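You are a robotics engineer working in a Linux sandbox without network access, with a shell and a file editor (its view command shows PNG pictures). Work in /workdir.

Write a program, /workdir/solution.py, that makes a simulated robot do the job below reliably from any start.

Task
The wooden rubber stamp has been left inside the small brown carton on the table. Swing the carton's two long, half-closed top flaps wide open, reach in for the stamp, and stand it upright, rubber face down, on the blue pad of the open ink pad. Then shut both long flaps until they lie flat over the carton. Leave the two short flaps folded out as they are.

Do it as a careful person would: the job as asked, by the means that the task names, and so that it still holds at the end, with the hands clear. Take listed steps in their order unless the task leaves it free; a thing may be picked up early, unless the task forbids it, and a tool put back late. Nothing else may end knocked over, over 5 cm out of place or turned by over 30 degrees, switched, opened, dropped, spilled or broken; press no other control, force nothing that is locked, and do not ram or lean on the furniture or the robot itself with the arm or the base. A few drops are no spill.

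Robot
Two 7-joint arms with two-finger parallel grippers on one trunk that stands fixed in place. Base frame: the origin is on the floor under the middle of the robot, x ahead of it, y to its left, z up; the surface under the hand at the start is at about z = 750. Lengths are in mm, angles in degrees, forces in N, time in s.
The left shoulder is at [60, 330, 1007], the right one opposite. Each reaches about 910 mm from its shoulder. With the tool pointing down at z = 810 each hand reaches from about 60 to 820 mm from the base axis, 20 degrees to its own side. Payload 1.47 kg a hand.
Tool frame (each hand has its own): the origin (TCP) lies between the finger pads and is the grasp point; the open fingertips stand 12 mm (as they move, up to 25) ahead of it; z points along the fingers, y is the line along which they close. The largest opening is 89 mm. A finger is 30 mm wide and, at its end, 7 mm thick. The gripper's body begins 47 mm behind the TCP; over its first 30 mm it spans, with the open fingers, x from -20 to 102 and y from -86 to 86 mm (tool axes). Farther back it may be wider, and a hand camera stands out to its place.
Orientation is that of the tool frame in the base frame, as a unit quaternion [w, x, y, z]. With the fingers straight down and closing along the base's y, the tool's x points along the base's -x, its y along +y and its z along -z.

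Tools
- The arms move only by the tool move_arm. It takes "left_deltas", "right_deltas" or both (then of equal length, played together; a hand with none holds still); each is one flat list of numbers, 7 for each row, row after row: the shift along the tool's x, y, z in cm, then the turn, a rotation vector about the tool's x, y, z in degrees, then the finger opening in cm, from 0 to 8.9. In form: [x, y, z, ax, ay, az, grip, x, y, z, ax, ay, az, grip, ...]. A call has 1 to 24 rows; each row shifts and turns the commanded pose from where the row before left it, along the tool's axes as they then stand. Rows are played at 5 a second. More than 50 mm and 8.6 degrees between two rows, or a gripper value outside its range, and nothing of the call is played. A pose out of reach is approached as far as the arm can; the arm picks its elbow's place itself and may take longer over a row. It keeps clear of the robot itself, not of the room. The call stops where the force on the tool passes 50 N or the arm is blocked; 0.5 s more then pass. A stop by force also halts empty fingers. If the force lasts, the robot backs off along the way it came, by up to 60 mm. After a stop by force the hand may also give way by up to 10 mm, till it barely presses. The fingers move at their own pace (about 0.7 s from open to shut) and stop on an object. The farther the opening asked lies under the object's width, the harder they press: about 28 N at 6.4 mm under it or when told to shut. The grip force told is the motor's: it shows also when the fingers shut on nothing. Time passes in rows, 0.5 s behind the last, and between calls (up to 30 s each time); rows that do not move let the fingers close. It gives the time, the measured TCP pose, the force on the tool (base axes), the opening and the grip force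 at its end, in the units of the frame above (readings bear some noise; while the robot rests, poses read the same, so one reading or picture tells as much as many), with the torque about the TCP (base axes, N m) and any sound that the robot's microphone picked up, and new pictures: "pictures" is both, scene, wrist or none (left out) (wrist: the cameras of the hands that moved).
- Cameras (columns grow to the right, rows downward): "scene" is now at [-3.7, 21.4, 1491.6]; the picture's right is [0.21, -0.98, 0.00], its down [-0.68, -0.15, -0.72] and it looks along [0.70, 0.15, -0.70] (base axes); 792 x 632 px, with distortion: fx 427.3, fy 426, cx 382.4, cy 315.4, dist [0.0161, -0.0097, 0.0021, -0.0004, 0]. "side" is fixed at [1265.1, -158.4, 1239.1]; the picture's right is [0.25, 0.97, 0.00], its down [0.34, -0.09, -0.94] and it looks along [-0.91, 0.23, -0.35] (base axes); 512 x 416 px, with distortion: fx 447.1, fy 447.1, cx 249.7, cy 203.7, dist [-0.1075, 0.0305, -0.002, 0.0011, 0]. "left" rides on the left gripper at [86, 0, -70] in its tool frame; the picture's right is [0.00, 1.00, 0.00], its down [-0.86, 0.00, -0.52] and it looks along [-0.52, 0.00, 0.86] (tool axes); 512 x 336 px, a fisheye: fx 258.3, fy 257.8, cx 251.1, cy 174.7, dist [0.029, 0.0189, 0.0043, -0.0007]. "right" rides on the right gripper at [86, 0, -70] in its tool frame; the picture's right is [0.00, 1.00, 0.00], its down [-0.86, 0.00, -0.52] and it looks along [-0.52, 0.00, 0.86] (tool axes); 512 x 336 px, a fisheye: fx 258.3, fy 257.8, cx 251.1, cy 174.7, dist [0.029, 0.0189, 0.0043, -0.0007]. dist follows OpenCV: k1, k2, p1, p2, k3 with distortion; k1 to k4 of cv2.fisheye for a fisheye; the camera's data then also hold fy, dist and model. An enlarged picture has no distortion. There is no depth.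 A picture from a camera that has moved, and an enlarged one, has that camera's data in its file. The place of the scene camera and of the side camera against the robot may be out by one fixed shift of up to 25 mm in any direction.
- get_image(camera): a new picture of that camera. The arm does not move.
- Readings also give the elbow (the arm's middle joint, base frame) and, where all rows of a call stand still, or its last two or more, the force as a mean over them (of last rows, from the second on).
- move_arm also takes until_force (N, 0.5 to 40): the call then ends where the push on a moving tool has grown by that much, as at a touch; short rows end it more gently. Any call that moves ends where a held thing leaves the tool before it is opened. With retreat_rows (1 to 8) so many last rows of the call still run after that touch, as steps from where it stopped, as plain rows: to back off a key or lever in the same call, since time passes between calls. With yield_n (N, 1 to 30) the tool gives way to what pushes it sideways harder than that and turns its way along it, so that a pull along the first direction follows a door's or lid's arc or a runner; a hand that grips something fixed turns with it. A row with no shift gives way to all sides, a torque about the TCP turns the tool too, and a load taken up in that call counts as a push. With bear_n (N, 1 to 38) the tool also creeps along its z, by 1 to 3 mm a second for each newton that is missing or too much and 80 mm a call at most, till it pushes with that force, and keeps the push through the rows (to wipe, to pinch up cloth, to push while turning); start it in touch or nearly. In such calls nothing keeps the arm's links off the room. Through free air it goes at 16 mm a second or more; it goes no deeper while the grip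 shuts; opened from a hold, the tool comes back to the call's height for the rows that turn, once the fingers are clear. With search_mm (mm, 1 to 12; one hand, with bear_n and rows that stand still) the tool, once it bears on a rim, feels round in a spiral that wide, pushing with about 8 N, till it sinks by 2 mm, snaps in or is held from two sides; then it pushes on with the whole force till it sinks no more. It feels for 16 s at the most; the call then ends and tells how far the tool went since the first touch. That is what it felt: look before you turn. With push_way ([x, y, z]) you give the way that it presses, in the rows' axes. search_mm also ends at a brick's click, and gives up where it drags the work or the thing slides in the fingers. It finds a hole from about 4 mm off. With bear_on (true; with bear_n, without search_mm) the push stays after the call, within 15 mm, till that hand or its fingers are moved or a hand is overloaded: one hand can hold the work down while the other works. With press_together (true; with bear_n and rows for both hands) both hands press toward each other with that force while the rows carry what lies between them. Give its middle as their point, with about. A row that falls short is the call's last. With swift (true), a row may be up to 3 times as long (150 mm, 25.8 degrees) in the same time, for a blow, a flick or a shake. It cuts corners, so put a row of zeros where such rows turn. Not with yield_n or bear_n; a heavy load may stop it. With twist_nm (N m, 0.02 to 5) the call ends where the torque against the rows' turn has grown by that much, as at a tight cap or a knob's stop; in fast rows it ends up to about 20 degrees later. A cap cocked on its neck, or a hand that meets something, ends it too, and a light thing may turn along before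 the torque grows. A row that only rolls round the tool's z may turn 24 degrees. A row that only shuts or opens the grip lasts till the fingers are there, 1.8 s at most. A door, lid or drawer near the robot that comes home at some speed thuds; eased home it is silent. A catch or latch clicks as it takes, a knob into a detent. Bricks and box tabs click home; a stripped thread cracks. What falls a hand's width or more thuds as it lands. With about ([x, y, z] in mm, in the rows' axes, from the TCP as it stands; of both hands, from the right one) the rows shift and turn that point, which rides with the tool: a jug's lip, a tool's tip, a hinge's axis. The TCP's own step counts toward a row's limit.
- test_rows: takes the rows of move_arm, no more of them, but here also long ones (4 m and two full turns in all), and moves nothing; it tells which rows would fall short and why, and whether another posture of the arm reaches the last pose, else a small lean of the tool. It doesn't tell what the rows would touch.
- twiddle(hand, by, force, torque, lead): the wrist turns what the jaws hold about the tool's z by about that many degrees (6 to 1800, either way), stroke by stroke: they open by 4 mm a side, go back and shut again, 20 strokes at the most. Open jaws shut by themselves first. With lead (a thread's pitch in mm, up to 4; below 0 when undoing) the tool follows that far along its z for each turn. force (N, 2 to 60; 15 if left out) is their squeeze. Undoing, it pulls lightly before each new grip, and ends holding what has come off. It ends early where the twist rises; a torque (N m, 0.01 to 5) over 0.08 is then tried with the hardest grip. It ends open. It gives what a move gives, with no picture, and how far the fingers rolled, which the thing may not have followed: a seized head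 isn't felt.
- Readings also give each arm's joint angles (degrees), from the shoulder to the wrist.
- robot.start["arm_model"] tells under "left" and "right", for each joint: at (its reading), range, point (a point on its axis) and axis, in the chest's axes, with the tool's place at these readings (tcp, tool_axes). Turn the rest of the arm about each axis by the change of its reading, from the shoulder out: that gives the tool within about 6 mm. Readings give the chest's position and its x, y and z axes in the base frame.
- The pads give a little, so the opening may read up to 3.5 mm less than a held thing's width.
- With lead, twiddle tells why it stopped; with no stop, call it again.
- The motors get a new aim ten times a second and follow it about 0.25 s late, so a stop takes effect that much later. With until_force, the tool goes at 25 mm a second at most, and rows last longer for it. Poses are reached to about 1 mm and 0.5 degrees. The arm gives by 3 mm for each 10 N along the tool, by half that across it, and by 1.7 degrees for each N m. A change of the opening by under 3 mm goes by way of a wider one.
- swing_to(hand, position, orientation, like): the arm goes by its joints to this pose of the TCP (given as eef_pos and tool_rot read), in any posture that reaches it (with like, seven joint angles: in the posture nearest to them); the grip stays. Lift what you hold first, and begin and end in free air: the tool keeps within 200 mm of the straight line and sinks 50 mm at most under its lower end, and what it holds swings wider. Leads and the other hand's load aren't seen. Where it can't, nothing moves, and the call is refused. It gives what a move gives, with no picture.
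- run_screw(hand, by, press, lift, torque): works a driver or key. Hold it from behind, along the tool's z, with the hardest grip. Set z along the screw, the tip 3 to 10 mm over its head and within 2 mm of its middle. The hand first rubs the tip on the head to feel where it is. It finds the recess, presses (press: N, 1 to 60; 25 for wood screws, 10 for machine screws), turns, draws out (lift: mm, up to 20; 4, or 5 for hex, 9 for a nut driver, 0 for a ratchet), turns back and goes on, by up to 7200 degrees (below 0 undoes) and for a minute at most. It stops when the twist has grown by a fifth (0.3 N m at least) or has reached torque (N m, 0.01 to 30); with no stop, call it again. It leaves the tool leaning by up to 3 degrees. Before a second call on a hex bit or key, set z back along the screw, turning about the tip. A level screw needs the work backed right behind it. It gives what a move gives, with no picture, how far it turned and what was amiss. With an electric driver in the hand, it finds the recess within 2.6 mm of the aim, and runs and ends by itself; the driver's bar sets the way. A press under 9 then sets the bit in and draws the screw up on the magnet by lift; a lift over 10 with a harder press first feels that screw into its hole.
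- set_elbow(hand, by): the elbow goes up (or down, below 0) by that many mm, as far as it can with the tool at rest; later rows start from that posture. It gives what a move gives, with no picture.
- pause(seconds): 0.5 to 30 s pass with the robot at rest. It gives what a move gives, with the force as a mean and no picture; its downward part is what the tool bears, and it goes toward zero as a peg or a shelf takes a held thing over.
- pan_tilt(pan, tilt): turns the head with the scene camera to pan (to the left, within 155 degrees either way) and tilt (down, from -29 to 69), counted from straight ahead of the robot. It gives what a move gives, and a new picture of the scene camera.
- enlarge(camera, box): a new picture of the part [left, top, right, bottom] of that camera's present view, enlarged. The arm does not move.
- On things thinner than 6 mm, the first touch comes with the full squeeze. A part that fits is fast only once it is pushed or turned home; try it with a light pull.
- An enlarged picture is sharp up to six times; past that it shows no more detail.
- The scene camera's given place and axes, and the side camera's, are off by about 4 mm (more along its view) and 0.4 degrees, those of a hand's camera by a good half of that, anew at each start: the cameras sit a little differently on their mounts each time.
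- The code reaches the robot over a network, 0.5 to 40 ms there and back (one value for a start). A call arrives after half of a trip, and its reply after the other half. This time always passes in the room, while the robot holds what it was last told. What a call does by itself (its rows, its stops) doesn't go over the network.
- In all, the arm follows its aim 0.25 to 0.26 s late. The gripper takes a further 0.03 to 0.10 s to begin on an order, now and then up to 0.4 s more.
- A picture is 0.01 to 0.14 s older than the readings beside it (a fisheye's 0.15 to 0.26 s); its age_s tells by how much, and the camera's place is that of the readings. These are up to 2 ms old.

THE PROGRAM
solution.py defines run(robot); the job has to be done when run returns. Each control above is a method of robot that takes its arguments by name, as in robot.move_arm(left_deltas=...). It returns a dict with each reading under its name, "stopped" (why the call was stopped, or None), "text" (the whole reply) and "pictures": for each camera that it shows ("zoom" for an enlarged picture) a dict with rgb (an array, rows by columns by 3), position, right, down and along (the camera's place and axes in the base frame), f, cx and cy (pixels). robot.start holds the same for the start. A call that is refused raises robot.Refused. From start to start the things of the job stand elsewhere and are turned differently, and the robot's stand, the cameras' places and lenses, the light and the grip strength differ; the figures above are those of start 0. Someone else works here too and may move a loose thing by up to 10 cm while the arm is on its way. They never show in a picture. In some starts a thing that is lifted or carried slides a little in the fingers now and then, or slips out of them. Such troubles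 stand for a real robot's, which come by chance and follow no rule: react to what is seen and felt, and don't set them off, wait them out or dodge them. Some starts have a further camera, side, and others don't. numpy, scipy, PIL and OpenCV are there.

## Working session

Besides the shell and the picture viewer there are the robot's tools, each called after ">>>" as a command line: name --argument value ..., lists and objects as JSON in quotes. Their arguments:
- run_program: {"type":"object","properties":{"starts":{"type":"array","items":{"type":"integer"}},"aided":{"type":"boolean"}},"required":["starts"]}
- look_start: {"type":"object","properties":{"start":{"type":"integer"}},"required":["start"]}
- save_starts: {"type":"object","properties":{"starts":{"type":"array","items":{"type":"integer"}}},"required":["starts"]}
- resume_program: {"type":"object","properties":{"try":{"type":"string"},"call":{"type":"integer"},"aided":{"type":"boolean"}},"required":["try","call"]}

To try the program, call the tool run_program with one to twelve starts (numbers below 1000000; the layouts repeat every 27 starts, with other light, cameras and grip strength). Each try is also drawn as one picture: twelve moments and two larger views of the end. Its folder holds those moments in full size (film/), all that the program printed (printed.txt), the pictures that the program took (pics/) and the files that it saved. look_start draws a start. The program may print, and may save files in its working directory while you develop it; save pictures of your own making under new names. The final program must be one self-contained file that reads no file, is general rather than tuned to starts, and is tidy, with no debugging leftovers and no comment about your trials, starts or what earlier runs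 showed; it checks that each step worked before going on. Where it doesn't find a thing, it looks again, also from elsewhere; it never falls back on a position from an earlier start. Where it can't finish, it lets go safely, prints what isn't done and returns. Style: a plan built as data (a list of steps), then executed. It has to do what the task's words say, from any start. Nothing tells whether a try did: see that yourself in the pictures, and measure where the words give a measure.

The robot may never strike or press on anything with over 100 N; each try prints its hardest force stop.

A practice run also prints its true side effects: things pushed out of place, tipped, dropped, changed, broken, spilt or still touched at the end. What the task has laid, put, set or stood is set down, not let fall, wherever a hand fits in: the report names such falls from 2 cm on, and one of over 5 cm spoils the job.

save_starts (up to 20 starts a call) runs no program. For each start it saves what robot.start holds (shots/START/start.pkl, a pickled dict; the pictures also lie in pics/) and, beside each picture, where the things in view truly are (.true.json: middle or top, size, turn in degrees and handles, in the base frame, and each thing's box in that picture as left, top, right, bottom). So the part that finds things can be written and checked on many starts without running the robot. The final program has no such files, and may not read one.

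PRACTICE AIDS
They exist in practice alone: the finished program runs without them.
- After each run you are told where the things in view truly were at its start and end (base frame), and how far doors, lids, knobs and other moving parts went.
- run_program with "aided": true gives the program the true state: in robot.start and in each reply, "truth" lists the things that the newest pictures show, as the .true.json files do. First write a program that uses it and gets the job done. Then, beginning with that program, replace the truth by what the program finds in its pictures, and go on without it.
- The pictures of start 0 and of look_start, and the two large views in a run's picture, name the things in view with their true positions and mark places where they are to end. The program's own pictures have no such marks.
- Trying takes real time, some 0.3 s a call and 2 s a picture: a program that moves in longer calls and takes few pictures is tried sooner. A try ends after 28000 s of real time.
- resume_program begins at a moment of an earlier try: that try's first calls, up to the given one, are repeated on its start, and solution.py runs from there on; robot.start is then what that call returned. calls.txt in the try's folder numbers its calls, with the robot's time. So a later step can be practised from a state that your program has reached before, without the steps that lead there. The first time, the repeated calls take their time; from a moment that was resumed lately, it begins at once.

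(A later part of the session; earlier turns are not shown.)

```bash
cd /workdir; cat dev/src/5_steps.py
```

```text
# ---------------------------------------------------------------------------------------------
# What is known of the things, and how more is found out

# The height and the places (for the left hand) from which the hands look over the table.
WATCH_HEIGHT = 1200.0
LOOKOUTS = ((540, 300), (600, 160), (600, 480), (420, 160))
# How far round a place the stamp is sought in one picture, and how far in all.
CLOSE_REACH, WIDE_REACH, FARTHEST_ROLL = 60.0, 120.0, 450.0
# What the first search is for: a carton with half-shut flaps, anywhere round the table's middle.
SOUGHT_CARTON = Carton(*np.mean(WORK_AREA, 1), yaw=0.0, left=45.0, right=45.0)


def has_moved(before, after, length, angle):
    """Whether two poses differ by that much, for a thing that looks the same from behind."""
    return all(differ(before, after @ spin("z", turn), length, angle) for turn in (0, 180))


class Job:
    """The places of carton, ink pad and stamp as last seen, and the means to see them anew."""

    def __init__(self, robot):
        self.arms = Arms(robot)
        self.cameras = Cameras(robot, self.arms)
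        self.heights = HeightMap()
        self.carton = self.pad = self.stamp = None
        self.holder = self.held = None
        self.last_places = []
        self.was_set_down = False
        self.doubted = {}

    def room(self, side=None, flaps=True, stamp=True):
        """What a hand must keep off, with or without the long flaps and the resting stamp."""
        boxes = [NO_BOXES]
        if self.carton:
            boxes.append(self.carton.boxes if flaps else self.carton.frame @ CARTON_BODY)
        if self.pad is not None:
            boxes.append([self.pad @ PAD_CASE])
        if stamp and self.stamp is not None:
            boxes.append(self.stamp @ STAMP_BOXES)
        if side:
            boxes.append(self.arms.pose(-side) @ hand_boxes(self.arms.width(-side)))
        return Room(np.concatenate(boxes), self.heights, self.arms.bumps)

    def free_spots(self):
        return self.heights.free_spots(self.carton, self.pad)

    def stamp_inside(self):
        return within(self.carton.frame, middle_of(self.stamp)[None], CARTON_HALF).all()

    def load(self, side):
        """The boxes of what a hand holds, in its own axes."""
        return self.held @ STAMP_BOXES if side == self.holder else NO_BOXES

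    def in_turn(self, sides=tuple(HANDS)):
        """The hands in an order that frees each one's way home: the one farther across first."""
        middle = self.carton.y if self.carton else 0.0
        return sorted(sides, key=lambda side: side * (self.arms.pose(side)[1, 3] - middle))

    def aim_camera(self, side, eye, target):
        """Takes an empty hand, with its fingers open, to where its camera has this view."""
        tool = camera_at(np.array(eye, float), target) @ np.linalg.inv(self.cameras.mounts[side])
        if differ(self.arms.pose(side), tool, 25, 10):
            self.arms.travel(side, tool, self.room(side), self.load(side))
        if side != self.holder:
            self.arms.grip(side, WIDEST)

    def watch(self, side, beyond=-np.inf):
        """Parks a hand high on its own side of the carton, at least so far out, facing it."""
        x = min(self.carton.x - 40, 590)
        y = side * min(max(side * self.carton.y + 175, beyond), 600)
        self.aim_camera(side, (x, y, WATCH_HEIGHT), (x, y - side * 60, RIM))

    def go(self, side, tool, then=(), alone=True):
        """Takes a hand through free air to a pose, once the other hand has made way."""
        farthest = max(-side * (pose @ shift(0, 0, back))[1, 3]
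                       for pose in (tool, *then) for back in (0, -WRIST_BEHIND))
        _, y, z = place_of(self.arms.pose(-side))
        if alone and (-side * y < farthest + 190 or z < RIM + 150):
            self.watch(-side, farthest + 290)
        self.arms.travel(side, tool, self.room(side), self.load(side), then)

    def close_ups(self, middle, core, reach):
        """Yields two enlarged pictures of all within reach of a place, with its core unhidden."""
        side = self.holder or (LEFT if middle[1] > self.pad_divide() else RIGHT)
        points = middle + lattice(*np.outer(core, (-1, 1)), 15).reshape(-1, 3)
        around = middle + CORNERS * (reach, reach, 30)
        parts = np.concatenate([hand_boxes(WIDEST), hand_boxes(0), self.load(side)])
        shunned = []
        for _ in range(2):
            tool = plan_look(side, self.cameras.mounts[side], points, self.room(stamp=False),
                             parts, self.arms.pose(side), shunned)
            if tool is None:
                return
            self.go(side, tool)
            if side != self.holder:
                self.arms.grip(side, WIDEST)
            view = self.cameras.close_up(side, around).past(self.arms.pose(side) @ self.load(side))
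            shunned.append(view.eye)
            yield view

    def pad_divide(self):
        """The y that parts the hands' fields; the hand on the pad's side gets the carton too."""
        if self.pad is None:
            return 0.0
        return self.carton.y + (-1 if self.pad[1, 3] > self.carton.y else 1) * CARTON_WIDTH / 2

    def sweep(self):
        """Yields new wide pictures of the table, from one pair of lookouts after another."""
        for x, y in LOOKOUTS:
            for side in self.in_turn():
                self.aim_camera(side, (x, side * y, WATCH_HEIGHT), (x, side * y, TABLE))
            yield self.cameras.from_hands()
        yield [self.cameras.from_head(pan, 48) for pan in (-25, 25)]

    def see_carton(self, flaps=tuple(HANDS)):
        """Measures the carton from both sides, searching if need be, and returns those views."""
        sweep = self.sweep()
        while True:
            if self.carton:
                for side in self.in_turn():
                    self.watch(side)
                views = self.cameras.from_hands()
                carton = fit_carton(views, self.carton, flaps)
                if carton:
                    self.carton = carton
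                    return views
            views = next(sweep, None)
            if views is None:
                raise Snag("the carton isn't seen")
            self.carton = spot_carton(views, self.carton or SOUGHT_CARTON, 400) or self.carton

    def check_carton(self):
        """Makes sure, from where the hands are, that the carton still stands where it did."""
        before = self.carton
        self.carton = fit_carton(self.cameras.from_hands(), before, ()) or before
        if has_moved(before.frame, self.carton.frame, 10, 3):
            raise Snag("the carton has moved")

    def doubt(self, thing, pose):
        """Breaks off for a fresh look at a thing, unless one has already borne this pose out."""
        earlier, self.doubted[thing] = self.doubted.get(thing), pose
        if earlier is None or has_moved(earlier, pose, 10, 12):
            raise Snag(f"the {thing} isn't seen where it was")

    def pad_in(self, view, pad):
        """The pad as a view shows it at about that pose, past carton and stamp, or None."""
        stamp = NO_BOXES if self.stamp is None else self.stamp @ STAMP_BOXES
        return fit_pad(view.past(np.concatenate([self.carton.boxes, stamp])), pad)

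    def pad_stayed(self, view):
        """Whether a view shows the pad where it was."""
        pad = self.pad_in(view, self.pad)
        return pad is not None and not has_moved(self.pad, pad, 7, 8)

    def see_pad(self, overviews=()):
        """Measures the pad from close by: where it was, else wherever something like it shows."""
        def leads():
            yield self.pad
            for views in chain([overviews], self.sweep()):
                yield spot_pad([view.past(self.carton.boxes) for view in views], WORK_AREA)

        for lead in (lead for lead in leads() if lead is not None):
            for view in self.close_ups(place_of(lead), (40, 40), 160):
                pad = self.pad_in(view, lead)
                if pad is None or has_moved(lead, pad, 7, 8):
                    pad = spot_pad([view.past(self.carton.boxes)], square_round(lead[:2, 3], 130))
                    pad = None if pad is None else self.pad_in(view, pad)
                if pad is not None:
                    self.pad = pad
                    return
        raise Snag("the ink pad isn't seen")

    def stamp_leads(self):
        """Yields places for the stamp: its last ones, then on or under flaps and on the table."""
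        def distance(lead):
            return min(np.linalg.norm((lead - origin)[:2]) for origin in origins)

        origins = self.last_places or [place_of(self.carton.frame) + 30 * UP]
        yield from origins
        self.see_carton()
        visited = []
        leads = [np.append(ground[:2, 3], level + 26)
                 for ground, _ in self.carton.grounds for level in (ground[2, 3], TABLE)]
        for views in self.sweep():
            leads += [blob for view in views for blob in
                      spot_blobs(view.past(self.carton.boxes), "brown", WORK_AREA, TABLE + 20, 45)]
            for lead in sorted(leads, key=distance):
                if (distance(lead) < FARTHEST_ROLL and self.heights.at(lead) < lead[2]
                        and all(np.linalg.norm(lead - other) > 45 for other in visited)):
                    visited.append(lead)
                    yield lead

    def sightings(self, lead, reach):
        """Yields likeness, pose and view of all like the stamp near a place, also from closer."""
        grounds = [(self.pad, PAD_HALF + 5), (shift(0, 0, TABLE), np.array([np.inf, np.inf])),
                   *self.carton.grounds]
        for view in self.close_ups(lead, (reach / 2, 30), reach + 20):
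            likeness, stamp = find_stamp(view, lead, reach, grounds, self.carton.boxes)
            if likeness > LIKELY:
                yield likeness, stamp, view
                if reach > CLOSE_REACH:
                    yield from self.sightings(middle_of(stamp), CLOSE_REACH)

    def see_stamp(self):
        """Measures the resting stamp; a faint sighting counts once another view bears it out."""
        self.stamp, earlier = None, []
        for lead in self.stamp_leads():
            for likeness, stamp, view in self.sightings(lead, WIDE_REACH):
                if likeness > CERTAIN or any(
                        differ(eye, view.pose, 60, 30) and not has_moved(other, stamp, 8, 15)
                        for other, eye in earlier):
                    self.stamp, self.last_places = stamp, [middle_of(stamp)]
                    return view
                earlier.append((stamp, view.pose))
        raise Snag("the stamp isn't seen")


# ---------------------------------------------------------------------------------------------
# The steps

# Angles of the long flaps.
WIDE_OPEN, OPEN_ENOUGH, FOLDED_IN, FLAT_ENOUGH = 167.0, 155.0, 72.0, 6.0


def survey(job):
    """Brings the arms into their working posture and finds the carton, the pad and the rest."""
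    for side in HANDS:
        job.arms.swing(side, easy_pose(side, LOOKING_DOWN))
    views = [*job.cameras.first.values(), *job.cameras.from_hands()]
    job.carton = spot_carton(views, SOUGHT_CARTON, 400)
    views += job.see_carton()
    job.see_pad(views)
    views += job.cameras.from_hands([LEFT if job.pad[1, 3] > job.carton.y else RIGHT])
    by_hand = [view for view in views if view.picture.get("model") == "fisheye"]
    job.heights.carve(by_hand, job.carton, job.pad)


def swing_flaps(job, flaps, goal):
    """Pushes long flaps to the goal angle with shut fingers, one hand to a flap, all at once."""
    arms, pushes = job.arms, {}
    for flap in flaps:
        sides = HANDS if len(flaps) == 1 else [flap]
        push = plan_push(job.carton, flap, goal, job.room(flaps=False), sides)
        pushes[push.side] = push
    for side in job.in_turn(pushes):
        push = pushes[side]
        arms.grip(side, 0)
        job.go(side, push.hover, then=[push.entry, *push.arc], alone=len(pushes) == 1)
    job.check_carton()
    try:
        arms.move({side: [push.entry] for side, push in pushes.items()}, 15, until_force=4)
        if goal > 0:
            arms.follow({side: push.arc for side, push in pushes.items()}, 10, until_force=3)
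        else:
            arms.move({side: push.arc[:-1] for side, push in pushes.items()}, 10, until_force=3)
            arms.follow({side: [push.arc[-1], moved(push.arc[-1], -7 * UP)]
                         for side, push in pushes.items()}, 2, until_force=3.5)
        for flap in flaps:
            job.carton = job.carton.with_angle(flap, goal)
    finally:
        arms.follow({side: [arms.pose(side) @ shift(0, 0, -70)] for side in pushes}, 25)


def flaps_between(job, least, most):
    """The long flaps that stand within these angles, the wider open one first."""
    flaps = sorted(HANDS, key=job.carton.angle, reverse=True)
    return [flap for flap in flaps if least <= job.carton.angle(flap) <= most]


def open_flap(job):
    """Swings the next long flap wide open."""
    swing_flaps(job, flaps_between(job, 0, OPEN_ENOUGH)[:1], WIDE_OPEN)


def shut_flap(job):
    """Folds open flaps in together, lest the empty carton tip; else presses one flap down."""
    folded_out = flaps_between(job, UPRIGHT, FLAP_LIMIT)
    if folded_out:
        swing_flaps(job, folded_out, FOLDED_IN)
    else:
        swing_flaps(job, flaps_between(job, FLAT_ENOUGH, UPRIGHT)[-1:], 0.0)


def has_slipped(job):
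    """Whether the held stamp has left the fingers; if so, notes where to look for it."""
    side = job.holder
    if job.arms.width(side) > NECK_RADIUS:
        return False
    job.holder = None
    job.last_places.insert(0, np.append(job.arms.pose(side)[:2, 3], TABLE + 20))
    return True


def drag_stamp(job):
    """Presses lightly on the stamp's block and slides it toward a place with more room."""
    arms, middle = job.arms, middle_of(job.stamp)
    if job.stamp_inside():
        ends = carry(job.carton.frame, grid((-20, 20), [0], [0]))[:, :2]
        goals = [max(ends, key=lambda end: np.linalg.norm(end - middle[:2]))]
    else:
        goals = job.free_spots()
    side, touch, pull = plan_drag(job.stamp, goals, job.room(stamp=False))
    arms.grip(side, 0)
    job.go(side, moved(touch, 150 * UP), then=[touch, moved(touch, pull)])
    try:
        arms.bear_down(side, touch)
        for pose in subdivide([arms.pose(side), moved(arms.pose(side), pull)], 15, 1):
            arms.move({side: [pose]}, 4, bear_n=3, push_way=(-pose[2, :3]).tolist())
    finally:
        arms.follow({side: [moved(arms.pose(side), 150 * UP)]}, 25)


def make_room(job):
    """Swings flaps out of the way, wide open or else up and in; failing that, drags the stamp."""
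    if job.stamp_inside():
        flaps, goal = flaps_between(job, 0, OPEN_ENOUGH)[:1], WIDE_OPEN
    else:
        flaps, goal = flaps_between(job, UPRIGHT, FLAP_LIMIT), FOLDED_IN
    if flaps and knob_of(job.stamp)[2] < RIM:
        swing_flaps(job, flaps, goal)
    else:
        drag_stamp(job)
    job.see_carton()


def pick_stamp(job, side, tool, way):
    """Takes the stamp by its knob, and makes sure on the way down that it is still there."""
    def look_again():
        view = job.cameras.close_up(side, middle_of(job.stamp) + 50 * CORNERS)
        stamp = track_stamp(view, job.stamp, job.carton.boxes)
        if stamp is not None:
            return stamp
        if in_sight(view.eye, carry(job.stamp @ STAMP_BOXES[[0, 2]], 0.6 * CORNERS),
                    job.carton.boxes).all():
            job.doubt("stamp", job.stamp)
        return job.stamp

    arms = job.arms
    job.go(side, way[-1], then=[*way[::-1], tool])
    arms.grip(side, GRASP_OPENING)
    if job.stamp_inside():
        job.check_carton()
    look_again()
    with arms.reaching_in(side, way):
        stamp = look_again()
        approach = moved(np.array([way[0], tool]), knob_of(stamp) - knob_of(job.stamp))
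        arms.move({side: approach}, 10, until_force=4)
        arms.grip(side, 0)
        if abs(arms.width(side) - 2 * KNOB_RADIUS) > 6:
            arms.grip(side, GRASP_OPENING)
            raise Snag("the fingers missed the knob")
        job.holder, job.held = side, np.linalg.inv(arms.pose(side)) @ stamp
        job.stamp, job.was_set_down = None, False


def check_grip(job):
    """Makes sure that the stamp is still between the fingers."""
    if has_slipped(job):
        raise Snag("the stamp has slipped out")


def check_aim(job, stamp):
    """Measures how the stamp sits in the fingers, and that the pad it is meant for has stayed."""
    check_grip(job)
    side, before = job.holder, job.held
    tool = job.arms.pose(side)
    view = job.cameras.close_up(side, carry(tool @ before, CORNERS * (65, 65, 40) + 20 * UP))
    seen = fit_held_stamp([view], tool @ before, tool, job.carton.boxes)
    if seen is not None:
        job.held = np.linalg.inv(tool) @ seen
    if has_moved(before, job.held, 12, 10):
        raise Snag("the stamp has slid in the fingers")
    if (within(job.pad, place_of(stamp)[None], PAD_HALF).all()
            and not job.pad_stayed(view.past(tool @ job.load(side)))):
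        job.doubt("ink pad", job.pad)


def set_down(job, stamp, way):
    """Lowers the held stamp into this pose until it bears, lets go and draws the hand back."""
    arms, side = job.arms, job.holder
    job.go(side, way[-1], then=[*way[::-1], stamp @ np.linalg.inv(job.held)])
    check_grip(job)
    with arms.reaching_in(side, way):
        check_aim(job, stamp)
        arms.bear_down(side, stamp @ np.linalg.inv(job.held))
        check_grip(job)
        arms.grip(side, GRASP_OPENING + 4)
        job.holder, job.last_places = None, [middle_of(stamp)]
        job.stamp, job.was_set_down = stamp, True


def move_stamp(job):
    """Takes the stamp to the pad, or to a free spot if it needs a new hold for that."""
    route = Route(job.pad, job.free_spots(), job.room(stamp=False))
    if not job.holder:
        grasp = route.take(job.stamp)
        if grasp is None:
            return make_room(job)
        pick_stamp(job, *grasp)
    check_grip(job)
    set_down(job, *route.put(job.holder, job.held))


def look_at_stamp(job):
    """Measures the stamp unless it is held, and the pad unless that can wait."""
    if job.holder and not has_slipped(job):
        job.see_pad()
        return
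    view = job.see_stamp()
    if not job.stamp_inside() and not job.pad_stayed(view):
        job.see_pad()


def stamp_stands(job):
    """Whether the stamp was set down, and stands upright with all its face on the blue pad."""
    return (job.was_set_down and job.stamp[2, 2] > 0.98
            and within(job.pad, carry(job.stamp @ STAMP_FACE, CORNERS), PAD_HALF - 4).all())


def let_go(job):
    """Lowers the held stamp until it bears, on a free spot if there is one, and leaves it there."""
    arms, side = job.arms, job.holder
    for spot in job.free_spots():
        with suppress(Snag):
            aside = spot - middle_of(arms.pose(side) @ job.held)[:2]
            job.go(side, moved(arms.pose(side), (*aside, 0)))
            break
    above = arms.pose(side)
    arms.follow({side: [moved(above, (TABLE - above[2, 3]) * UP)]}, 10, until_force=3)
    arms.grip(side, GRASP_OPENING)
    job.holder = None
    arms.move({side: [above]}, 20)


def hands_clear(job):
    """Whether both hands are well above all that stands on the table."""
    return all(job.arms.pose(side)[2, 3] > RIM + 150 for side in HANDS)


def raise_hands(job):
    """Lifts low hands straight up."""
    for side in HANDS:
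        hand = job.arms.pose(side)
        job.arms.move({side: [moved(hand, max(0, RIM + 170 - hand[2, 3]) * UP)]})


@dataclass(frozen=True)
class Step:
    """A goal: look, and while the goal isn't met, act and look again."""
    goal: str
    met: Callable
    act: Callable
    look: Callable = None
    attempts: int = 8


PLAN = [
    Step("find the carton and the ink pad", lambda job: job.heights.bare.any(), survey),
    Step("swing both long flaps wide open", lambda job: not flaps_between(job, 0, OPEN_ENOUGH),
         open_flap, Job.see_carton),
    Step("stand the stamp on the ink pad", stamp_stands, move_stamp, look_at_stamp, attempts=14),
    Step("shut both long flaps", lambda job: not flaps_between(job, FLAT_ENOUGH, FLAP_LIMIT),
         shut_flap, Job.see_carton),
    Step("leave the stamp standing on the ink pad", stamp_stands, move_stamp, look_at_stamp),
]
WIND_UP = [
    Step("let go of the stamp", lambda job: not job.holder, let_go),
    Step("take the hands clear", hands_clear, raise_hands),
]


def carry_out(step, job, setbacks):
    """Works at a step until its goal is met, and tells whether it is."""
    for attempt in range(step.attempts + 1):
        try:
            if step.look:
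                step.look(job)
            if step.met(job):
                return True
            if attempt < step.attempts:
                step.act(job)
        except setbacks as setback:
            print(f"{step.goal}: {setback}")
    return False


def run(robot):
    """Carries out the plan as far as it succeeds, winds up, and tells what is left undone."""
    succeeds = partial(carry_out, job=Job(robot), setbacks=(Snag, robot.Refused))
    undone = list(dropwhile(succeeds, PLAN))
    undone += [step for step in WIND_UP if not succeeds(step)]
    print(f"Not done: {'; '.join(step.goal for step in undone)}." if undone else "Done.")
```

```bash
cd /workdir; cat dev/src/3_planning.py dev/src/4_robot.py
```

```text
# ---------------------------------------------------------------------------------------------
# Planning: where the hand has room, and how to push a flap and hold the stamp

# The left shoulder, the wrist's place against the TCP, and its distances from the shoulder.
SHOULDER = np.array([60.0, 330.0, 1007.0])
WRIST_BEHIND, WRIST_ASIDE, LONGEST_REACH, SHORTEST_REACH = 247.0, 76.0, 632.0, 215.0
# The lengths of upper arm and forearm, and the angle by which the forearm is cranked.
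UPPER_ARM, FOREARM, CRANK = 298.0, 351.0, 13.0
# The free space beyond which more is no gain, and how far a loose flap may be brushed aside.
AMPLE, GRAZE = 25.0, 9.0
# The fingers' opening on the way to the knob, and the angle past which a flap leans outward.
GRASP_OPENING, UPRIGHT = 48.0, 100.0
# The height from which a hand feels its way down onto a thing.
HOVER = 16.0


@dataclass(frozen=True)
class Room:
    """What the hand must keep off: modelled boxes, the heights of all else, and past bumps."""
    boxes: np.ndarray
    heights: HeightMap
    bumps: tuple = ()

    def misgiving(self, tools):
        """The cost of tool poses that are like those in which a hand has met something unseen."""
        count = sum((np.linalg.norm(place_of(tools) - place_of(bump), axis=-1) < 150)
                    & (tools[:, :3, 2] @ bump[:3, 2] > 0.94) for bump in self.bumps)
        return np.where(count < 3, 3.0 * count, np.inf)

    def clearance(self, tools, parts, sweeps=0.0):
        """The free space, up to AMPLE, round parts in tool axes as each tool moves by its sweep."""
        placed, sweeps = tools[:, None] @ parts, np.broadcast_to(sweeps, place_of(tools).shape)
        skin = carry(parts, grid(*[(-1, 0, 1)] * 3)).reshape(-1, 3)
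        points = carry(np.array([tools, moved(tools, sweeps)]), skin)
        free = (points[..., 2] - self.heights.at(points)).min((0, 2)).clip(None, AMPLE)
        low, high = bounds_of(placed, sweeps[:, None])
        for obstacle, least, most in zip(self.boxes, *bounds_of(self.boxes)):
            near = ((low < most + AMPLE) & (high > least - AMPLE)).all(-1)
            pose, part = np.nonzero(near & (free > 0)[:, None])
            np.minimum.at(free, pose, separation(placed[pose, part], obstacle, sweeps[pose]))
        return free


def crowding(clearance, least=3.0):
    """The cost of having only so much free space."""
    return np.where(clearance < least, np.inf, ((18 - clearance).clip(0) / 8) ** 2)


def strain(side, tools, laden=False):
    """The cost to an arm of taking these tool poses; infinite where they are out of reach.

    A wrist that is bent back may flip over, which is hard to undo with a laden hand.
    """
    along = tools[..., :3, 2]
    arm = place_of(tools) - WRIST_BEHIND * along - SHOULDER * (1, side, 1)
    ahead = (arm * along).sum(-1)
    aside = np.linalg.norm(arm - ahead[..., None] * along, axis=-1) - WRIST_ASIDE
    reach = np.hypot(ahead, aside)
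    askew = wrap(heading_of(tools[..., :3, 0] + along) - heading_of(arm))
    across = (-side * tools[..., 1, 3] - 60).clip(0)
    cosine = ((reach ** 2 + FOREARM ** 2 - UPPER_ARM ** 2) / (2 * reach * FOREARM)).clip(-1, 1)
    bent_back = (np.degrees(np.arccos(cosine) - np.arctan2(aside, ahead)) + CRANK).clip(0)
    cost = (((reach - 570).clip(0) / 30) ** 2 + ((330 - reach).clip(0) / 70) ** 2
            + (askew / 75) ** 2 + (across / 110) ** 2 + laden * (bent_back / 6) ** 2)
    return np.where((reach > LONGEST_REACH) | (reach < SHORTEST_REACH), np.inf, cost)


def camera_at(eye, target, heading=0.0):
    """The pose of a camera that looks at the target, with the heading at its picture's top."""
    along = unit(np.asarray(target, float) - eye)
    right = unit(np.cross(along, spin("z", heading)[:3, 0]))
    camera = shift(*eye)
    camera[:3, :3] = np.column_stack([right, np.cross(along, right), along])
    return camera


def plan_look(side, mount, points, room, parts, tool, shunned):
    """A pose near the tool's, away from shunned eyes, whose camera shows the points, or None."""
    target = points.mean(0)
    leans = (0, 12, -12, 25, -25, 40)
    heading, lean, distance = grid(range(-150, 151, 30), leans, (290, 350, 410)).T
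    eyes = place_of(shift(*target) @ spin("z", heading) @ spin("y", -lean) @ shift(0, 0, distance))
    cameras = np.array([camera_at(eye, target, way) for eye, way in zip(eyes, heading)])
    tools = cameras @ np.linalg.inv(mount)
    hidden = np.array([1 - in_sight(eye, points, room.boxes).mean() for eye in eyes])
    turn = np.array([np.linalg.norm(difference(tool, other)[1]) for other in tools])
    cost = (strain(side, tools) + crowding(room.clearance(tools, parts), 18) + 12 * hidden
            + ((lean + 4) / 24) ** 2 + (distance - 290) / 100 + (turn / 90) ** 2)
    for eye in shunned:
        cost += 8 * (np.linalg.norm(eyes - eye, axis=-1) < 90)
    return tools[cost.argmin()] if np.isfinite(cost.min()) else None


@dataclass(frozen=True)
class Push:
    """A way to swing a flap with shut fingers: from hover, through entry, along the arc."""
    cost: float
    side: int
    hover: np.ndarray
    entry: np.ndarray
    arc: np.ndarray


def finger_points():
    """Points along the edges of the shut fingers, in the tool's axes."""
    edges = grid((-1, 1), (-1, 1), np.linspace(-1, 1, 30))
    return carry(hand_boxes(0)[:FINGER_BOXES], edges).reshape(-1, 3)


def touching(carton, flap, angle, turn, station, opening):
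    """The tool pose, with the given turn, at which the fingers touch a flap near its free edge."""
    frame = carton.flap_frame(flap, angle)
    points = carry(turn, finger_points()) @ frame[:3, :3]
    overlap = np.interp(angle, (42, 90), (14.5, 20)) if opening else 24.0
    innermost = points[:, 1].max()
    depth = points[points[:, 1] > innermost - overlap, 2]
    local = (station * flap, overlap - FLAP_DEPTH - innermost,
             -depth.max() if opening else CARD - depth.min())
    return moved(turn, carry(frame, np.array([local]))[0])


def plan_push(carton, flap, goal, room, sides):
    """The best way for one of the hands to swing a flap, in a room without the long flaps.

    These give way, so that a graze against them only adds to the cost.
    """
    start = carton.angle(flap)
    opening = goal > start
    if opening or start < UPRIGHT:
        stances = [(0, 35), (0, 25), (0, 15), (0, 45), (60 * flap, 55), (90 * flap, 55)]
        stations = (-10, -55)
    else:
        stances = [(-heading * flap, tilt) for tilt in (55, 62) for heading in (60, 45, 75, 90)]
        stations = (-15, -60, 30, 70)
    angles = np.linspace(start, goal, 2 + int(abs(goal - start) / 12))
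    parts, pushes = hand_boxes(0), []
    other_flap = replace(room, boxes=carton.boxes[[FLAP_INDEX[-flap]]])
    for (rank, stance), (place, station) in product(enumerate(stances), enumerate(stations)):
        turn = tool_turn(carton.yaw + stance[0], stance[1])
        arc = np.array([touching(carton, flap, angle, turn, station, opening) for angle in angles])
        length, along = carton.frame[:3, 0], turn[:3, 2]
        across = unit(np.cross(length, along))
        outward = carton.flap_frame(flap, start)[:3, 2]
        if start < UPRIGHT and not opening:
            across = outward
        entry = moved(arc[0], 9 * across * np.sign(across @ outward) * (-1 if opening else 1))
        hover = moved(entry, -70 * along)
        tools = np.concatenate([subdivide([hover, entry], 20, 90), arc[angles > 15]])
        flaps = carton.flap_frame(flap, angles) @ LONG_FLAP
        off_flap = separation(arc[:, None] @ parts[FINGER_BOXES:], flaps[:, None]).min()
        off_flaps = min(off_flap, other_flap.clearance(tools, parts).min())
        cost = (0.3 * rank + 0.3 * place + crowding(room.clearance(tools, parts).min())
                + crowding(off_flaps + GRAZE))
        pushes += [Push(cost + strain(side, tools).max() + (side != flap), side, hover, entry, arc)
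                   for side in sides]
    best = min(pushes, key=lambda push: push.cost)
    if not np.isfinite(best.cost):
        raise Snag(f"no hand has room to swing the {HANDS[flap]} flap")
    return best


def off_block(holds, opening, sweeps=np.zeros(3)):
    """How far the hand stays from the stamp's block, for poses and sweeps in the stamp's axes."""
    parts = holds[:, None] @ hand_boxes(opening)
    return separation(parts, STAMP_BLOCK, sweeps[..., None, :]).min(1)


def knob_holds():
    """The ways to hold the knob, in the stamp's axes, that keep the hand off the block."""
    tilts = (*range(-130, -60, 10), *range(-60, 30, 15), *range(30, 131, 10))
    heading, skew, tilt = grid(range(0, 360, 10), (0, 15, -15), tilts).T
    holds = (shift(0, 0, KNOB_HEIGHT) @ spin("z", heading) @ spin("x", skew) @ tool_turn(0, tilt)
             @ shift(0, 0, -6))
    return holds[off_block(holds, 2 * KNOB_RADIUS) > 1]


HOLDS = knob_holds()


def holds_on(stamp, gap=3.5):
    """The tool poses of all holds on a resting stamp, raised to keep the pads off the ground."""
    tools = stamp @ HOLDS
    ground = knob_of(stamp)[2] - (KNOB_HEIGHT if stamp[2, 2] > 0.7 else KNOB_RADIUS)
    pads = carry(tools[:, None] @ hand_boxes(2 * KNOB_RADIUS)[:2], CORNERS)
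    lift = (ground + gap - pads[..., 2].min((1, 2))).clip(0, 13)
    return moved(tools, lift[:, None] * UP)


def ways_out(tools):
    """For each tool pose two ways off a stamp, of three poses each: straight up, or back first."""
    back = -unit(tools[:, :3, 2] * (1, 1, 0))
    up = np.broadcast_to(UP, back.shape)
    offsets = np.array([[45 * up, 100 * up, 150 * up],
                        [50 * back + 22 * up, 105 * back + 22 * up, 110 * back + 90 * up]])
    return moved(tools[:, None, None], np.moveaxis(offsets, 2, 0))


def rate_holds(stamps, tools, room, slack=-4.0):
    """For tool poses at resting stamps: the costs, by hand, pose and way out.

    The slack is added to the free space round the stamp, which must not catch on a flap's edge.
    """
    stamps, ways = np.broadcast_to(stamps, tools.shape), ways_out(tools)
    tilt = np.degrees(np.arccos((-tools[:, 2, 2]).clip(-1, 1)))
    camera_below = (-tools[:, 2, 0]).clip(0)
    awkward = (((tilt - 28) / 30) ** 2 + 3 * camera_below + (6 * tools[:, 2, 1]) ** 2
               + room.misgiving(tools))
    costs = np.array([np.maximum(strain(side, tools, laden=True)[:, None],
                                 strain(side, ways[:, :, -1], laden=True))
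                      for side in HANDS]) + awkward[:, None] + (0, 1)
    worth = np.flatnonzero((tilt < 75) & np.isfinite(costs).any((0, 2)))
    parts, free = hand_boxes(GRASP_OPENING), np.zeros((len(tools), 2))
    free[worth] = room.clearance(tools[worth], parts, HOVER * UP)[:, None]
    ends = place_of(ways) - place_of(tools)[:, None, None]
    sweeps = np.diff(ends, axis=2, prepend=0)
    for way, leg in product(range(2), range(3)):
        worth = np.flatnonzero(free[:, way] > 0)
        end, back = ends[worth, way, leg], -sweeps[worth, way, leg]
        round_stamp = room.clearance(moved(stamps[worth], end), STAMP_BOXES, back * (leg > 0))
        free[worth, way] = np.min([free[worth, way], round_stamp + slack,
                                   room.clearance(ways[worth, way, leg], parts, back)], 0)
    worth, way = np.nonzero(free > 0)
    into = np.linalg.inv(stamps[worth])
    holds, starts = into @ tools[worth], into @ ways[worth, way, 0]
    free[worth, way] *= off_block(holds, GRASP_OPENING, place_of(starts) - place_of(holds)) > 2
    return costs + crowding(free)


def hold_costs(stamp, room):
    """The costs of the holds on a resting stamp, by hand and hold."""
    return rate_holds(stamp, holds_on(stamp), room).min(2)


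def drags(stamp, goal, room):
    """Yields the cost, the hand, its pose and its pull, for ways to slide the stamp to a goal."""
    faces = carry(stamp @ STAMP_BLOCK, np.concatenate([np.eye(3), -np.eye(3)]))
    way, axis = np.append(goal - middle_of(stamp)[:2], 0), stamp[:3, 2]
    # A block that is to go first is pressed behind its edge, so that it doesn't roll over.
    contact = faces[faces[:, 2].argmax()] + 12 * max(0, -unit(way) @ axis) * axis
    if axis @ UP > 0.9:
        contact = knob_of(stamp) + KNOB_RADIUS * UP
    heading, skew, tilt = grid(range(0, 360, 15), range(-40, 41, 10), range(-20, 51, 10)).T
    turns = spin("z", heading) @ spin("x", skew) @ tool_turn(0, tilt)
    tips = carry(turns, grid((-15, 15), (-7, 7), [25]))
    touches = moved(turns, contact - np.average(tips, 1, np.exp(-tips[..., [2, 2, 2]])))
    way[:2] = goal - contact[:2]
    for length in (70, 45, 25):
        pull = unit(way) * min(length, np.linalg.norm(way))
        blocked = room.clearance(moved(stamp, pull / 2 + 8 * UP)[None], STAMP_BOXES, pull / 2) < -2
        tools = moved(touches, np.array([[along * pull + height * UP]
                                         for along, height in grid((0, 1), range(0, 151, 50))]))
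        free = np.min([room.clearance(stage, hand_boxes(0)) for stage in tools], 0)
        costs = (crowding(free) + (tilt ** 2 + skew ** 2) / 900 + np.linalg.norm(way) / 50
                 + length * np.where(blocked, 0.5, -0.1))
        for side in HANDS:
            total = costs + strain(side, tools).max(0)
            yield total.min(), side, touches[total.argmin()], pull


def plan_drag(stamp, goals, room):
    """The hand, its pose with shut fingertips on the stamp, and a pull toward one of the goals."""
    options = chain.from_iterable(drags(stamp, goal, room) for goal in goals)
    cost, *drag = min(options, key=itemgetter(0), default=[np.inf])
    if not np.isfinite(cost):
        raise Snag("no hand has room to get at the stamp")
    return drag


class Route:
    """The places to put the stamp next: on the pad, or on a free spot to take a new hold there."""
    REGRIP, SAG = 9.0, 4.0
    ASKEW = np.array([0, 10, -10, 18, -18] * 2)

    def __init__(self, pad, spots, room):
        self.room, self.spots = room, spots
        self.stands = pad @ spin("z", self.ASKEW + np.repeat([0, 180], 5))
        self.blemishes = (self.ASKEW / 10) ** 2

    @cached_property
    def finishing(self):
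        """The costs of standing the stamp on the pad, by hand and hold."""
        return np.min([hold_costs(stand, self.room) + blemish
                       for stand, blemish in zip(self.stands, self.blemishes)], 0)

    @cached_property
    def detours(self):
        """The poses on free spots, the cost from each on, and the cost from each hold on."""
        centred = [moved(pose, -middle_of(pose) * (1, 1, 0)) for pose in POSTURES]
        rests = np.array([shift(*spot, TABLE) @ spin("z", yaw) @ pose
                          for spot, yaw, pose in product(self.spots, range(0, 360, 45), centred)])
        costs, from_hold = np.array([hold_costs(rest, self.room) for rest in rests]), self.finishing
        for _ in range(3):
            from_rest = self.REGRIP + (costs + from_hold).min((1, 2))
            from_hold = np.minimum(from_hold, (costs + from_rest[:, None, None]).min(0))
        return rests, from_rest, from_hold

    def take(self, stamp):
        """The hand, the tool pose and the way out with which to pick the stamp up, or None."""
        tools = holds_on(stamp)
        picking = rate_holds(stamp, tools, self.room, slack=6)
        costs = picking + self.finishing[..., None]
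        if self.spots and costs.min() > picking.min() + self.REGRIP:
            costs = picking + self.detours[2][..., None]
        if not np.isfinite(costs).any():
            return None
        hand, hold, way = np.unravel_index(costs.argmin(), costs.shape)
        return list(HANDS)[hand], holds_on(stamp, gap=1.0)[hold], ways_out(tools)[hold, way]

    def put(self, side, held):
        """The stamp's pose and the way in, for a stamp that is held so in the tool's axes."""
        def best_of(stamps, onward):
            aloft = moved(stamps, self.SAG * UP)
            tools = aloft @ np.linalg.inv(held)
            costs = rate_holds(aloft, tools, self.room)[list(HANDS).index(side)] + onward[:, None]
            place, way = np.unravel_index(costs.argmin(), costs.shape)
            return costs.min(), stamps[place], ways_out(tools)[place, way]

        options = [best_of(self.stands, self.blemishes)]
        if self.spots and options[0][0] > self.REGRIP:
            options.append(best_of(*self.detours[:2]))
        cost, stamp, way = min(options, key=itemgetter(0))
        if not np.isfinite(cost):
            raise Snag("there is no room to put the stamp down as it is held")
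        return stamp, way

# ---------------------------------------------------------------------------------------------
# The robot

MOST_ROWS = 24
# An arm's easy posture: the elbow up, the wrist high in front, the hand's camera looking down.
EASY_JOINTS = (20, -40, -8, 138, -7, 50)
EASY_WRIST = np.array([370.0, 300.0, 1320.0])
LOOKING_DOWN = tool_turn(0, 31)
LOWEST_ELBOW = 1150.0


def easy_pose(side, tool):
    """The tool so turned, with the wrist high in front of its shoulder."""
    return moved(tool, EASY_WRIST * (1, side, 1) + WRIST_BEHIND * tool[:3, 2] - place_of(tool))


class Arms:
    """Moves the hands to poses in the base frame and keeps their latest readings."""

    def __init__(self, robot):
        self.robot, self.readings = robot, robot.start
        self.openings = {side: WIDEST for side in HANDS}
        self.bumps = ()

    def pose(self, side):
        w, x, y, z = self.readings[f"{HANDS[side]}_tool_rot"]
        pose = shift(*self.readings[f"{HANDS[side]}_eef_pos"])
        pose[:3, :3] = Rotation.from_quat([x, y, z, w]).as_matrix()
        return pose

    def width(self, side):
        return self.readings[f"{HANDS[side]}_gripper_width"]

    def boxes(self):
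        """Both hands as they stand."""
        return np.concatenate([self.pose(side) @ hand_boxes(self.width(side)) for side in HANDS])

    def _rows(self, side, poses):
        """The argument of move_arm that leads a hand from the first pose through the others."""
        rows = []
        for a, b in zip(poses, poses[1:]):
            offset, turn = difference(a, b)
            rows += [*offset @ a[:3, :3] / 10, *turn, self.openings[side] / 10]
        return {f"{HANDS[side]}_deltas": [float(value) for value in rows]}

    def reaches(self, side, path):
        """Whether the arm can follow the path from its present posture."""
        picks = np.unique(np.linspace(0, len(path) - 1, MOST_ROWS).round().astype(int))
        rows = self._rows(side, [self.pose(side), *np.array(path)[picks]])
        return "short" not in self.robot.test_rows(**rows)["text"]

    def follow(self, paths, stride=40.0, **options):
        """Moves each hand along its path, in step. Returns why they stopped early, or None."""
        paths = {side: subdivide([self.pose(side), *path, path[-1]], stride, min(7.0, stride / 2))
                 for side, path in paths.items()}
        shares = np.linspace(0, 1, max(map(len, paths.values())))
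        for first in range(0, len(shares), MOST_ROWS):
            rows, ends = {}, {}
            for side, path in paths.items():
                part = path[(shares[first:first + MOST_ROWS] * (len(path) - 1)).round().astype(int)]
                rows.update(self._rows(side, [self.pose(side), *part]))
                ends[side] = part[-1]
            self.readings = self.robot.move_arm(**rows, pictures="none", **options)
            if self.readings["stopped"]:
                return self.readings["stopped"]
            if any(differ(end, self.pose(side), 8, 3) for side, end in ends.items()):
                return "the hand fell short of its aim"
        return None

    def move(self, paths, stride=40.0, **options):
        """Follows paths on which nothing is expected to stop the hands."""
        trouble = self.follow(paths, stride, **options)
        if trouble:
            self.bumps += tuple(map(self.pose, paths))
            raise Snag(trouble)

    @contextmanager
    def reaching_in(self, side, way):
        """Takes the hand in along a way out, and back out from wherever it has got to."""
        def depth(poses):
            return np.linalg.norm(place_of(poses) - place_of(way[-1]), axis=-1)

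        try:
            self.move({side: way[-2::-1]}, 20, until_force=5)
            yield
        finally:
            self.follow({side: way[depth(way) <= depth(self.pose(side))]}, 22)

    def bear_down(self, side, tool):
        """Lowers the hand to about this pose, until it or what it holds bears lightly."""
        self.move({side: [moved(tool, HOVER * UP)]}, 15, until_force=3)
        if not self.follow({side: [moved(tool, -13 * UP)]}, 3, until_force=2.5):
            raise Snag("there was nothing to bear on")

    def grip(self, side, opening):
        """Opens or shuts the fingers where the hand stands."""
        if opening != self.openings[side]:
            self.openings[side] = opening
            self.follow({side: [self.pose(side)]})

    def twisted(self, side):
        """Whether the arm has wound itself far from its easy posture."""
        joints = self.readings[f"{HANDS[side]}_joint angles"]
        return abs(joints[2]) > 60 or abs(joints[4]) > 90 or joints[5] < 0

    def raise_elbow(self, side):
        """Keeps the forearm off tall things when the elbow has swung out and down."""
        if self.readings[f"{HANDS[side]}_elbow"][2] < LOWEST_ELBOW:
            self.readings = self.robot.set_elbow(hand=HANDS[side], by=130)

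    def swing(self, side, tool, roll=0.0):
        """Goes by the joints to a pose high over the table, in the easiest posture for it."""
        x, y, z, w = Rotation.from_matrix(tool[:3, :3]).as_quat().tolist()
        self.readings = self.robot.swing_to(hand=HANDS[side], position=place_of(tool).tolist(),
                                            orientation=[w, x, y, z], like=[*EASY_JOINTS, roll])
        if self.readings["stopped"]:
            raise Snag(self.readings["stopped"])

    def _crossing(self, side, target, room, parts):
        """The lowest path to the target that rises, passes over all in its way, and sinks."""
        start = self.pose(side)
        for level in np.arange(min(start[2, 3], target[2, 3]), RIM + 320, 15):
            ends = [moved(pose, max(0, level - pose[2, 3]) * UP) for pose in (start, target)]
            if room.clearance(subdivide(ends, 15, 8), parts).min() >= 18:
                return [*ends, target]
        raise Snag("there is no free way for the hand")

    def travel(self, side, target, room, load=NO_BOXES, then=()):
        """Goes through free air to the target, in a posture that can also do the path 'then'."""
        def change_posture(turn, roll):
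            self.follow({side: self._crossing(side, easy_pose(side, self.pose(side)), room, parts)})
            if self.readings["stopped"]:
                raise Snag(self.readings["stopped"])
            if self.pose(side)[2, 3] > RIM + 160:
                with suppress(self.robot.Refused):
                    self.swing(side, easy_pose(side, turn), roll)

        parts = np.concatenate([hand_boxes(self.width(side)), load])
        if self.twisted(side):
            change_posture(LOOKING_DOWN, 0.0)
        for roll in (0.0, 140.0, -140.0, None):
            path = self._crossing(side, target, room, parts)
            if self.reaches(side, [*path, *then]):
                self.move({side: path})
                return self.raise_elbow(side)
            if roll is None:
                self.bumps += (target,)
                raise Snag(f"the {HANDS[side]} arm can't reach there")
            change_posture(target, roll)


class Cameras:
    """Takes pictures, and works out where a hand must be for its camera to see a place."""

    def __init__(self, robot, arms):
        self.robot, self.arms = robot, arms
        self.first = {name: View(picture, arms.boxes())
                      for name, picture in robot.start["pictures"].items()}
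        self.mounts = {side: np.linalg.inv(arms.pose(side)) @ self.first[name].pose
                       for side, name in HANDS.items()}

    def from_hands(self, sides=tuple(HANDS)):
        """New wide pictures from the hands."""
        return [View(self.robot.get_image(camera=name)["pictures"][name], self.arms.boxes())
                for name in map(HANDS.get, sides)]

    def from_head(self, pan, tilt):
        """A new picture from the head, turned so."""
        reply = self.robot.pan_tilt(pan=pan, tilt=tilt)
        return View(reply["pictures"]["scene"], self.arms.boxes())

    def close_up(self, side, points):
        """An enlarged picture of the part of a hand camera's view that holds the points."""
        lens = self.first[HANDS[side]]
        here = self.arms.pose(side) @ self.mounts[side]
        pixels = lens.project(carry(lens.pose @ np.linalg.inv(here), points.reshape(-1, 3)))
        low = pixels.min(0).clip(0, lens.size - 60)
        high = pixels.max(0).clip(low + 60, lens.size)
        reply = self.robot.enlarge(camera=HANDS[side], box=[int(v) for v in (*low, *high)])
        return View(reply["pictures"]["zoom"], self.arms.boxes())
```

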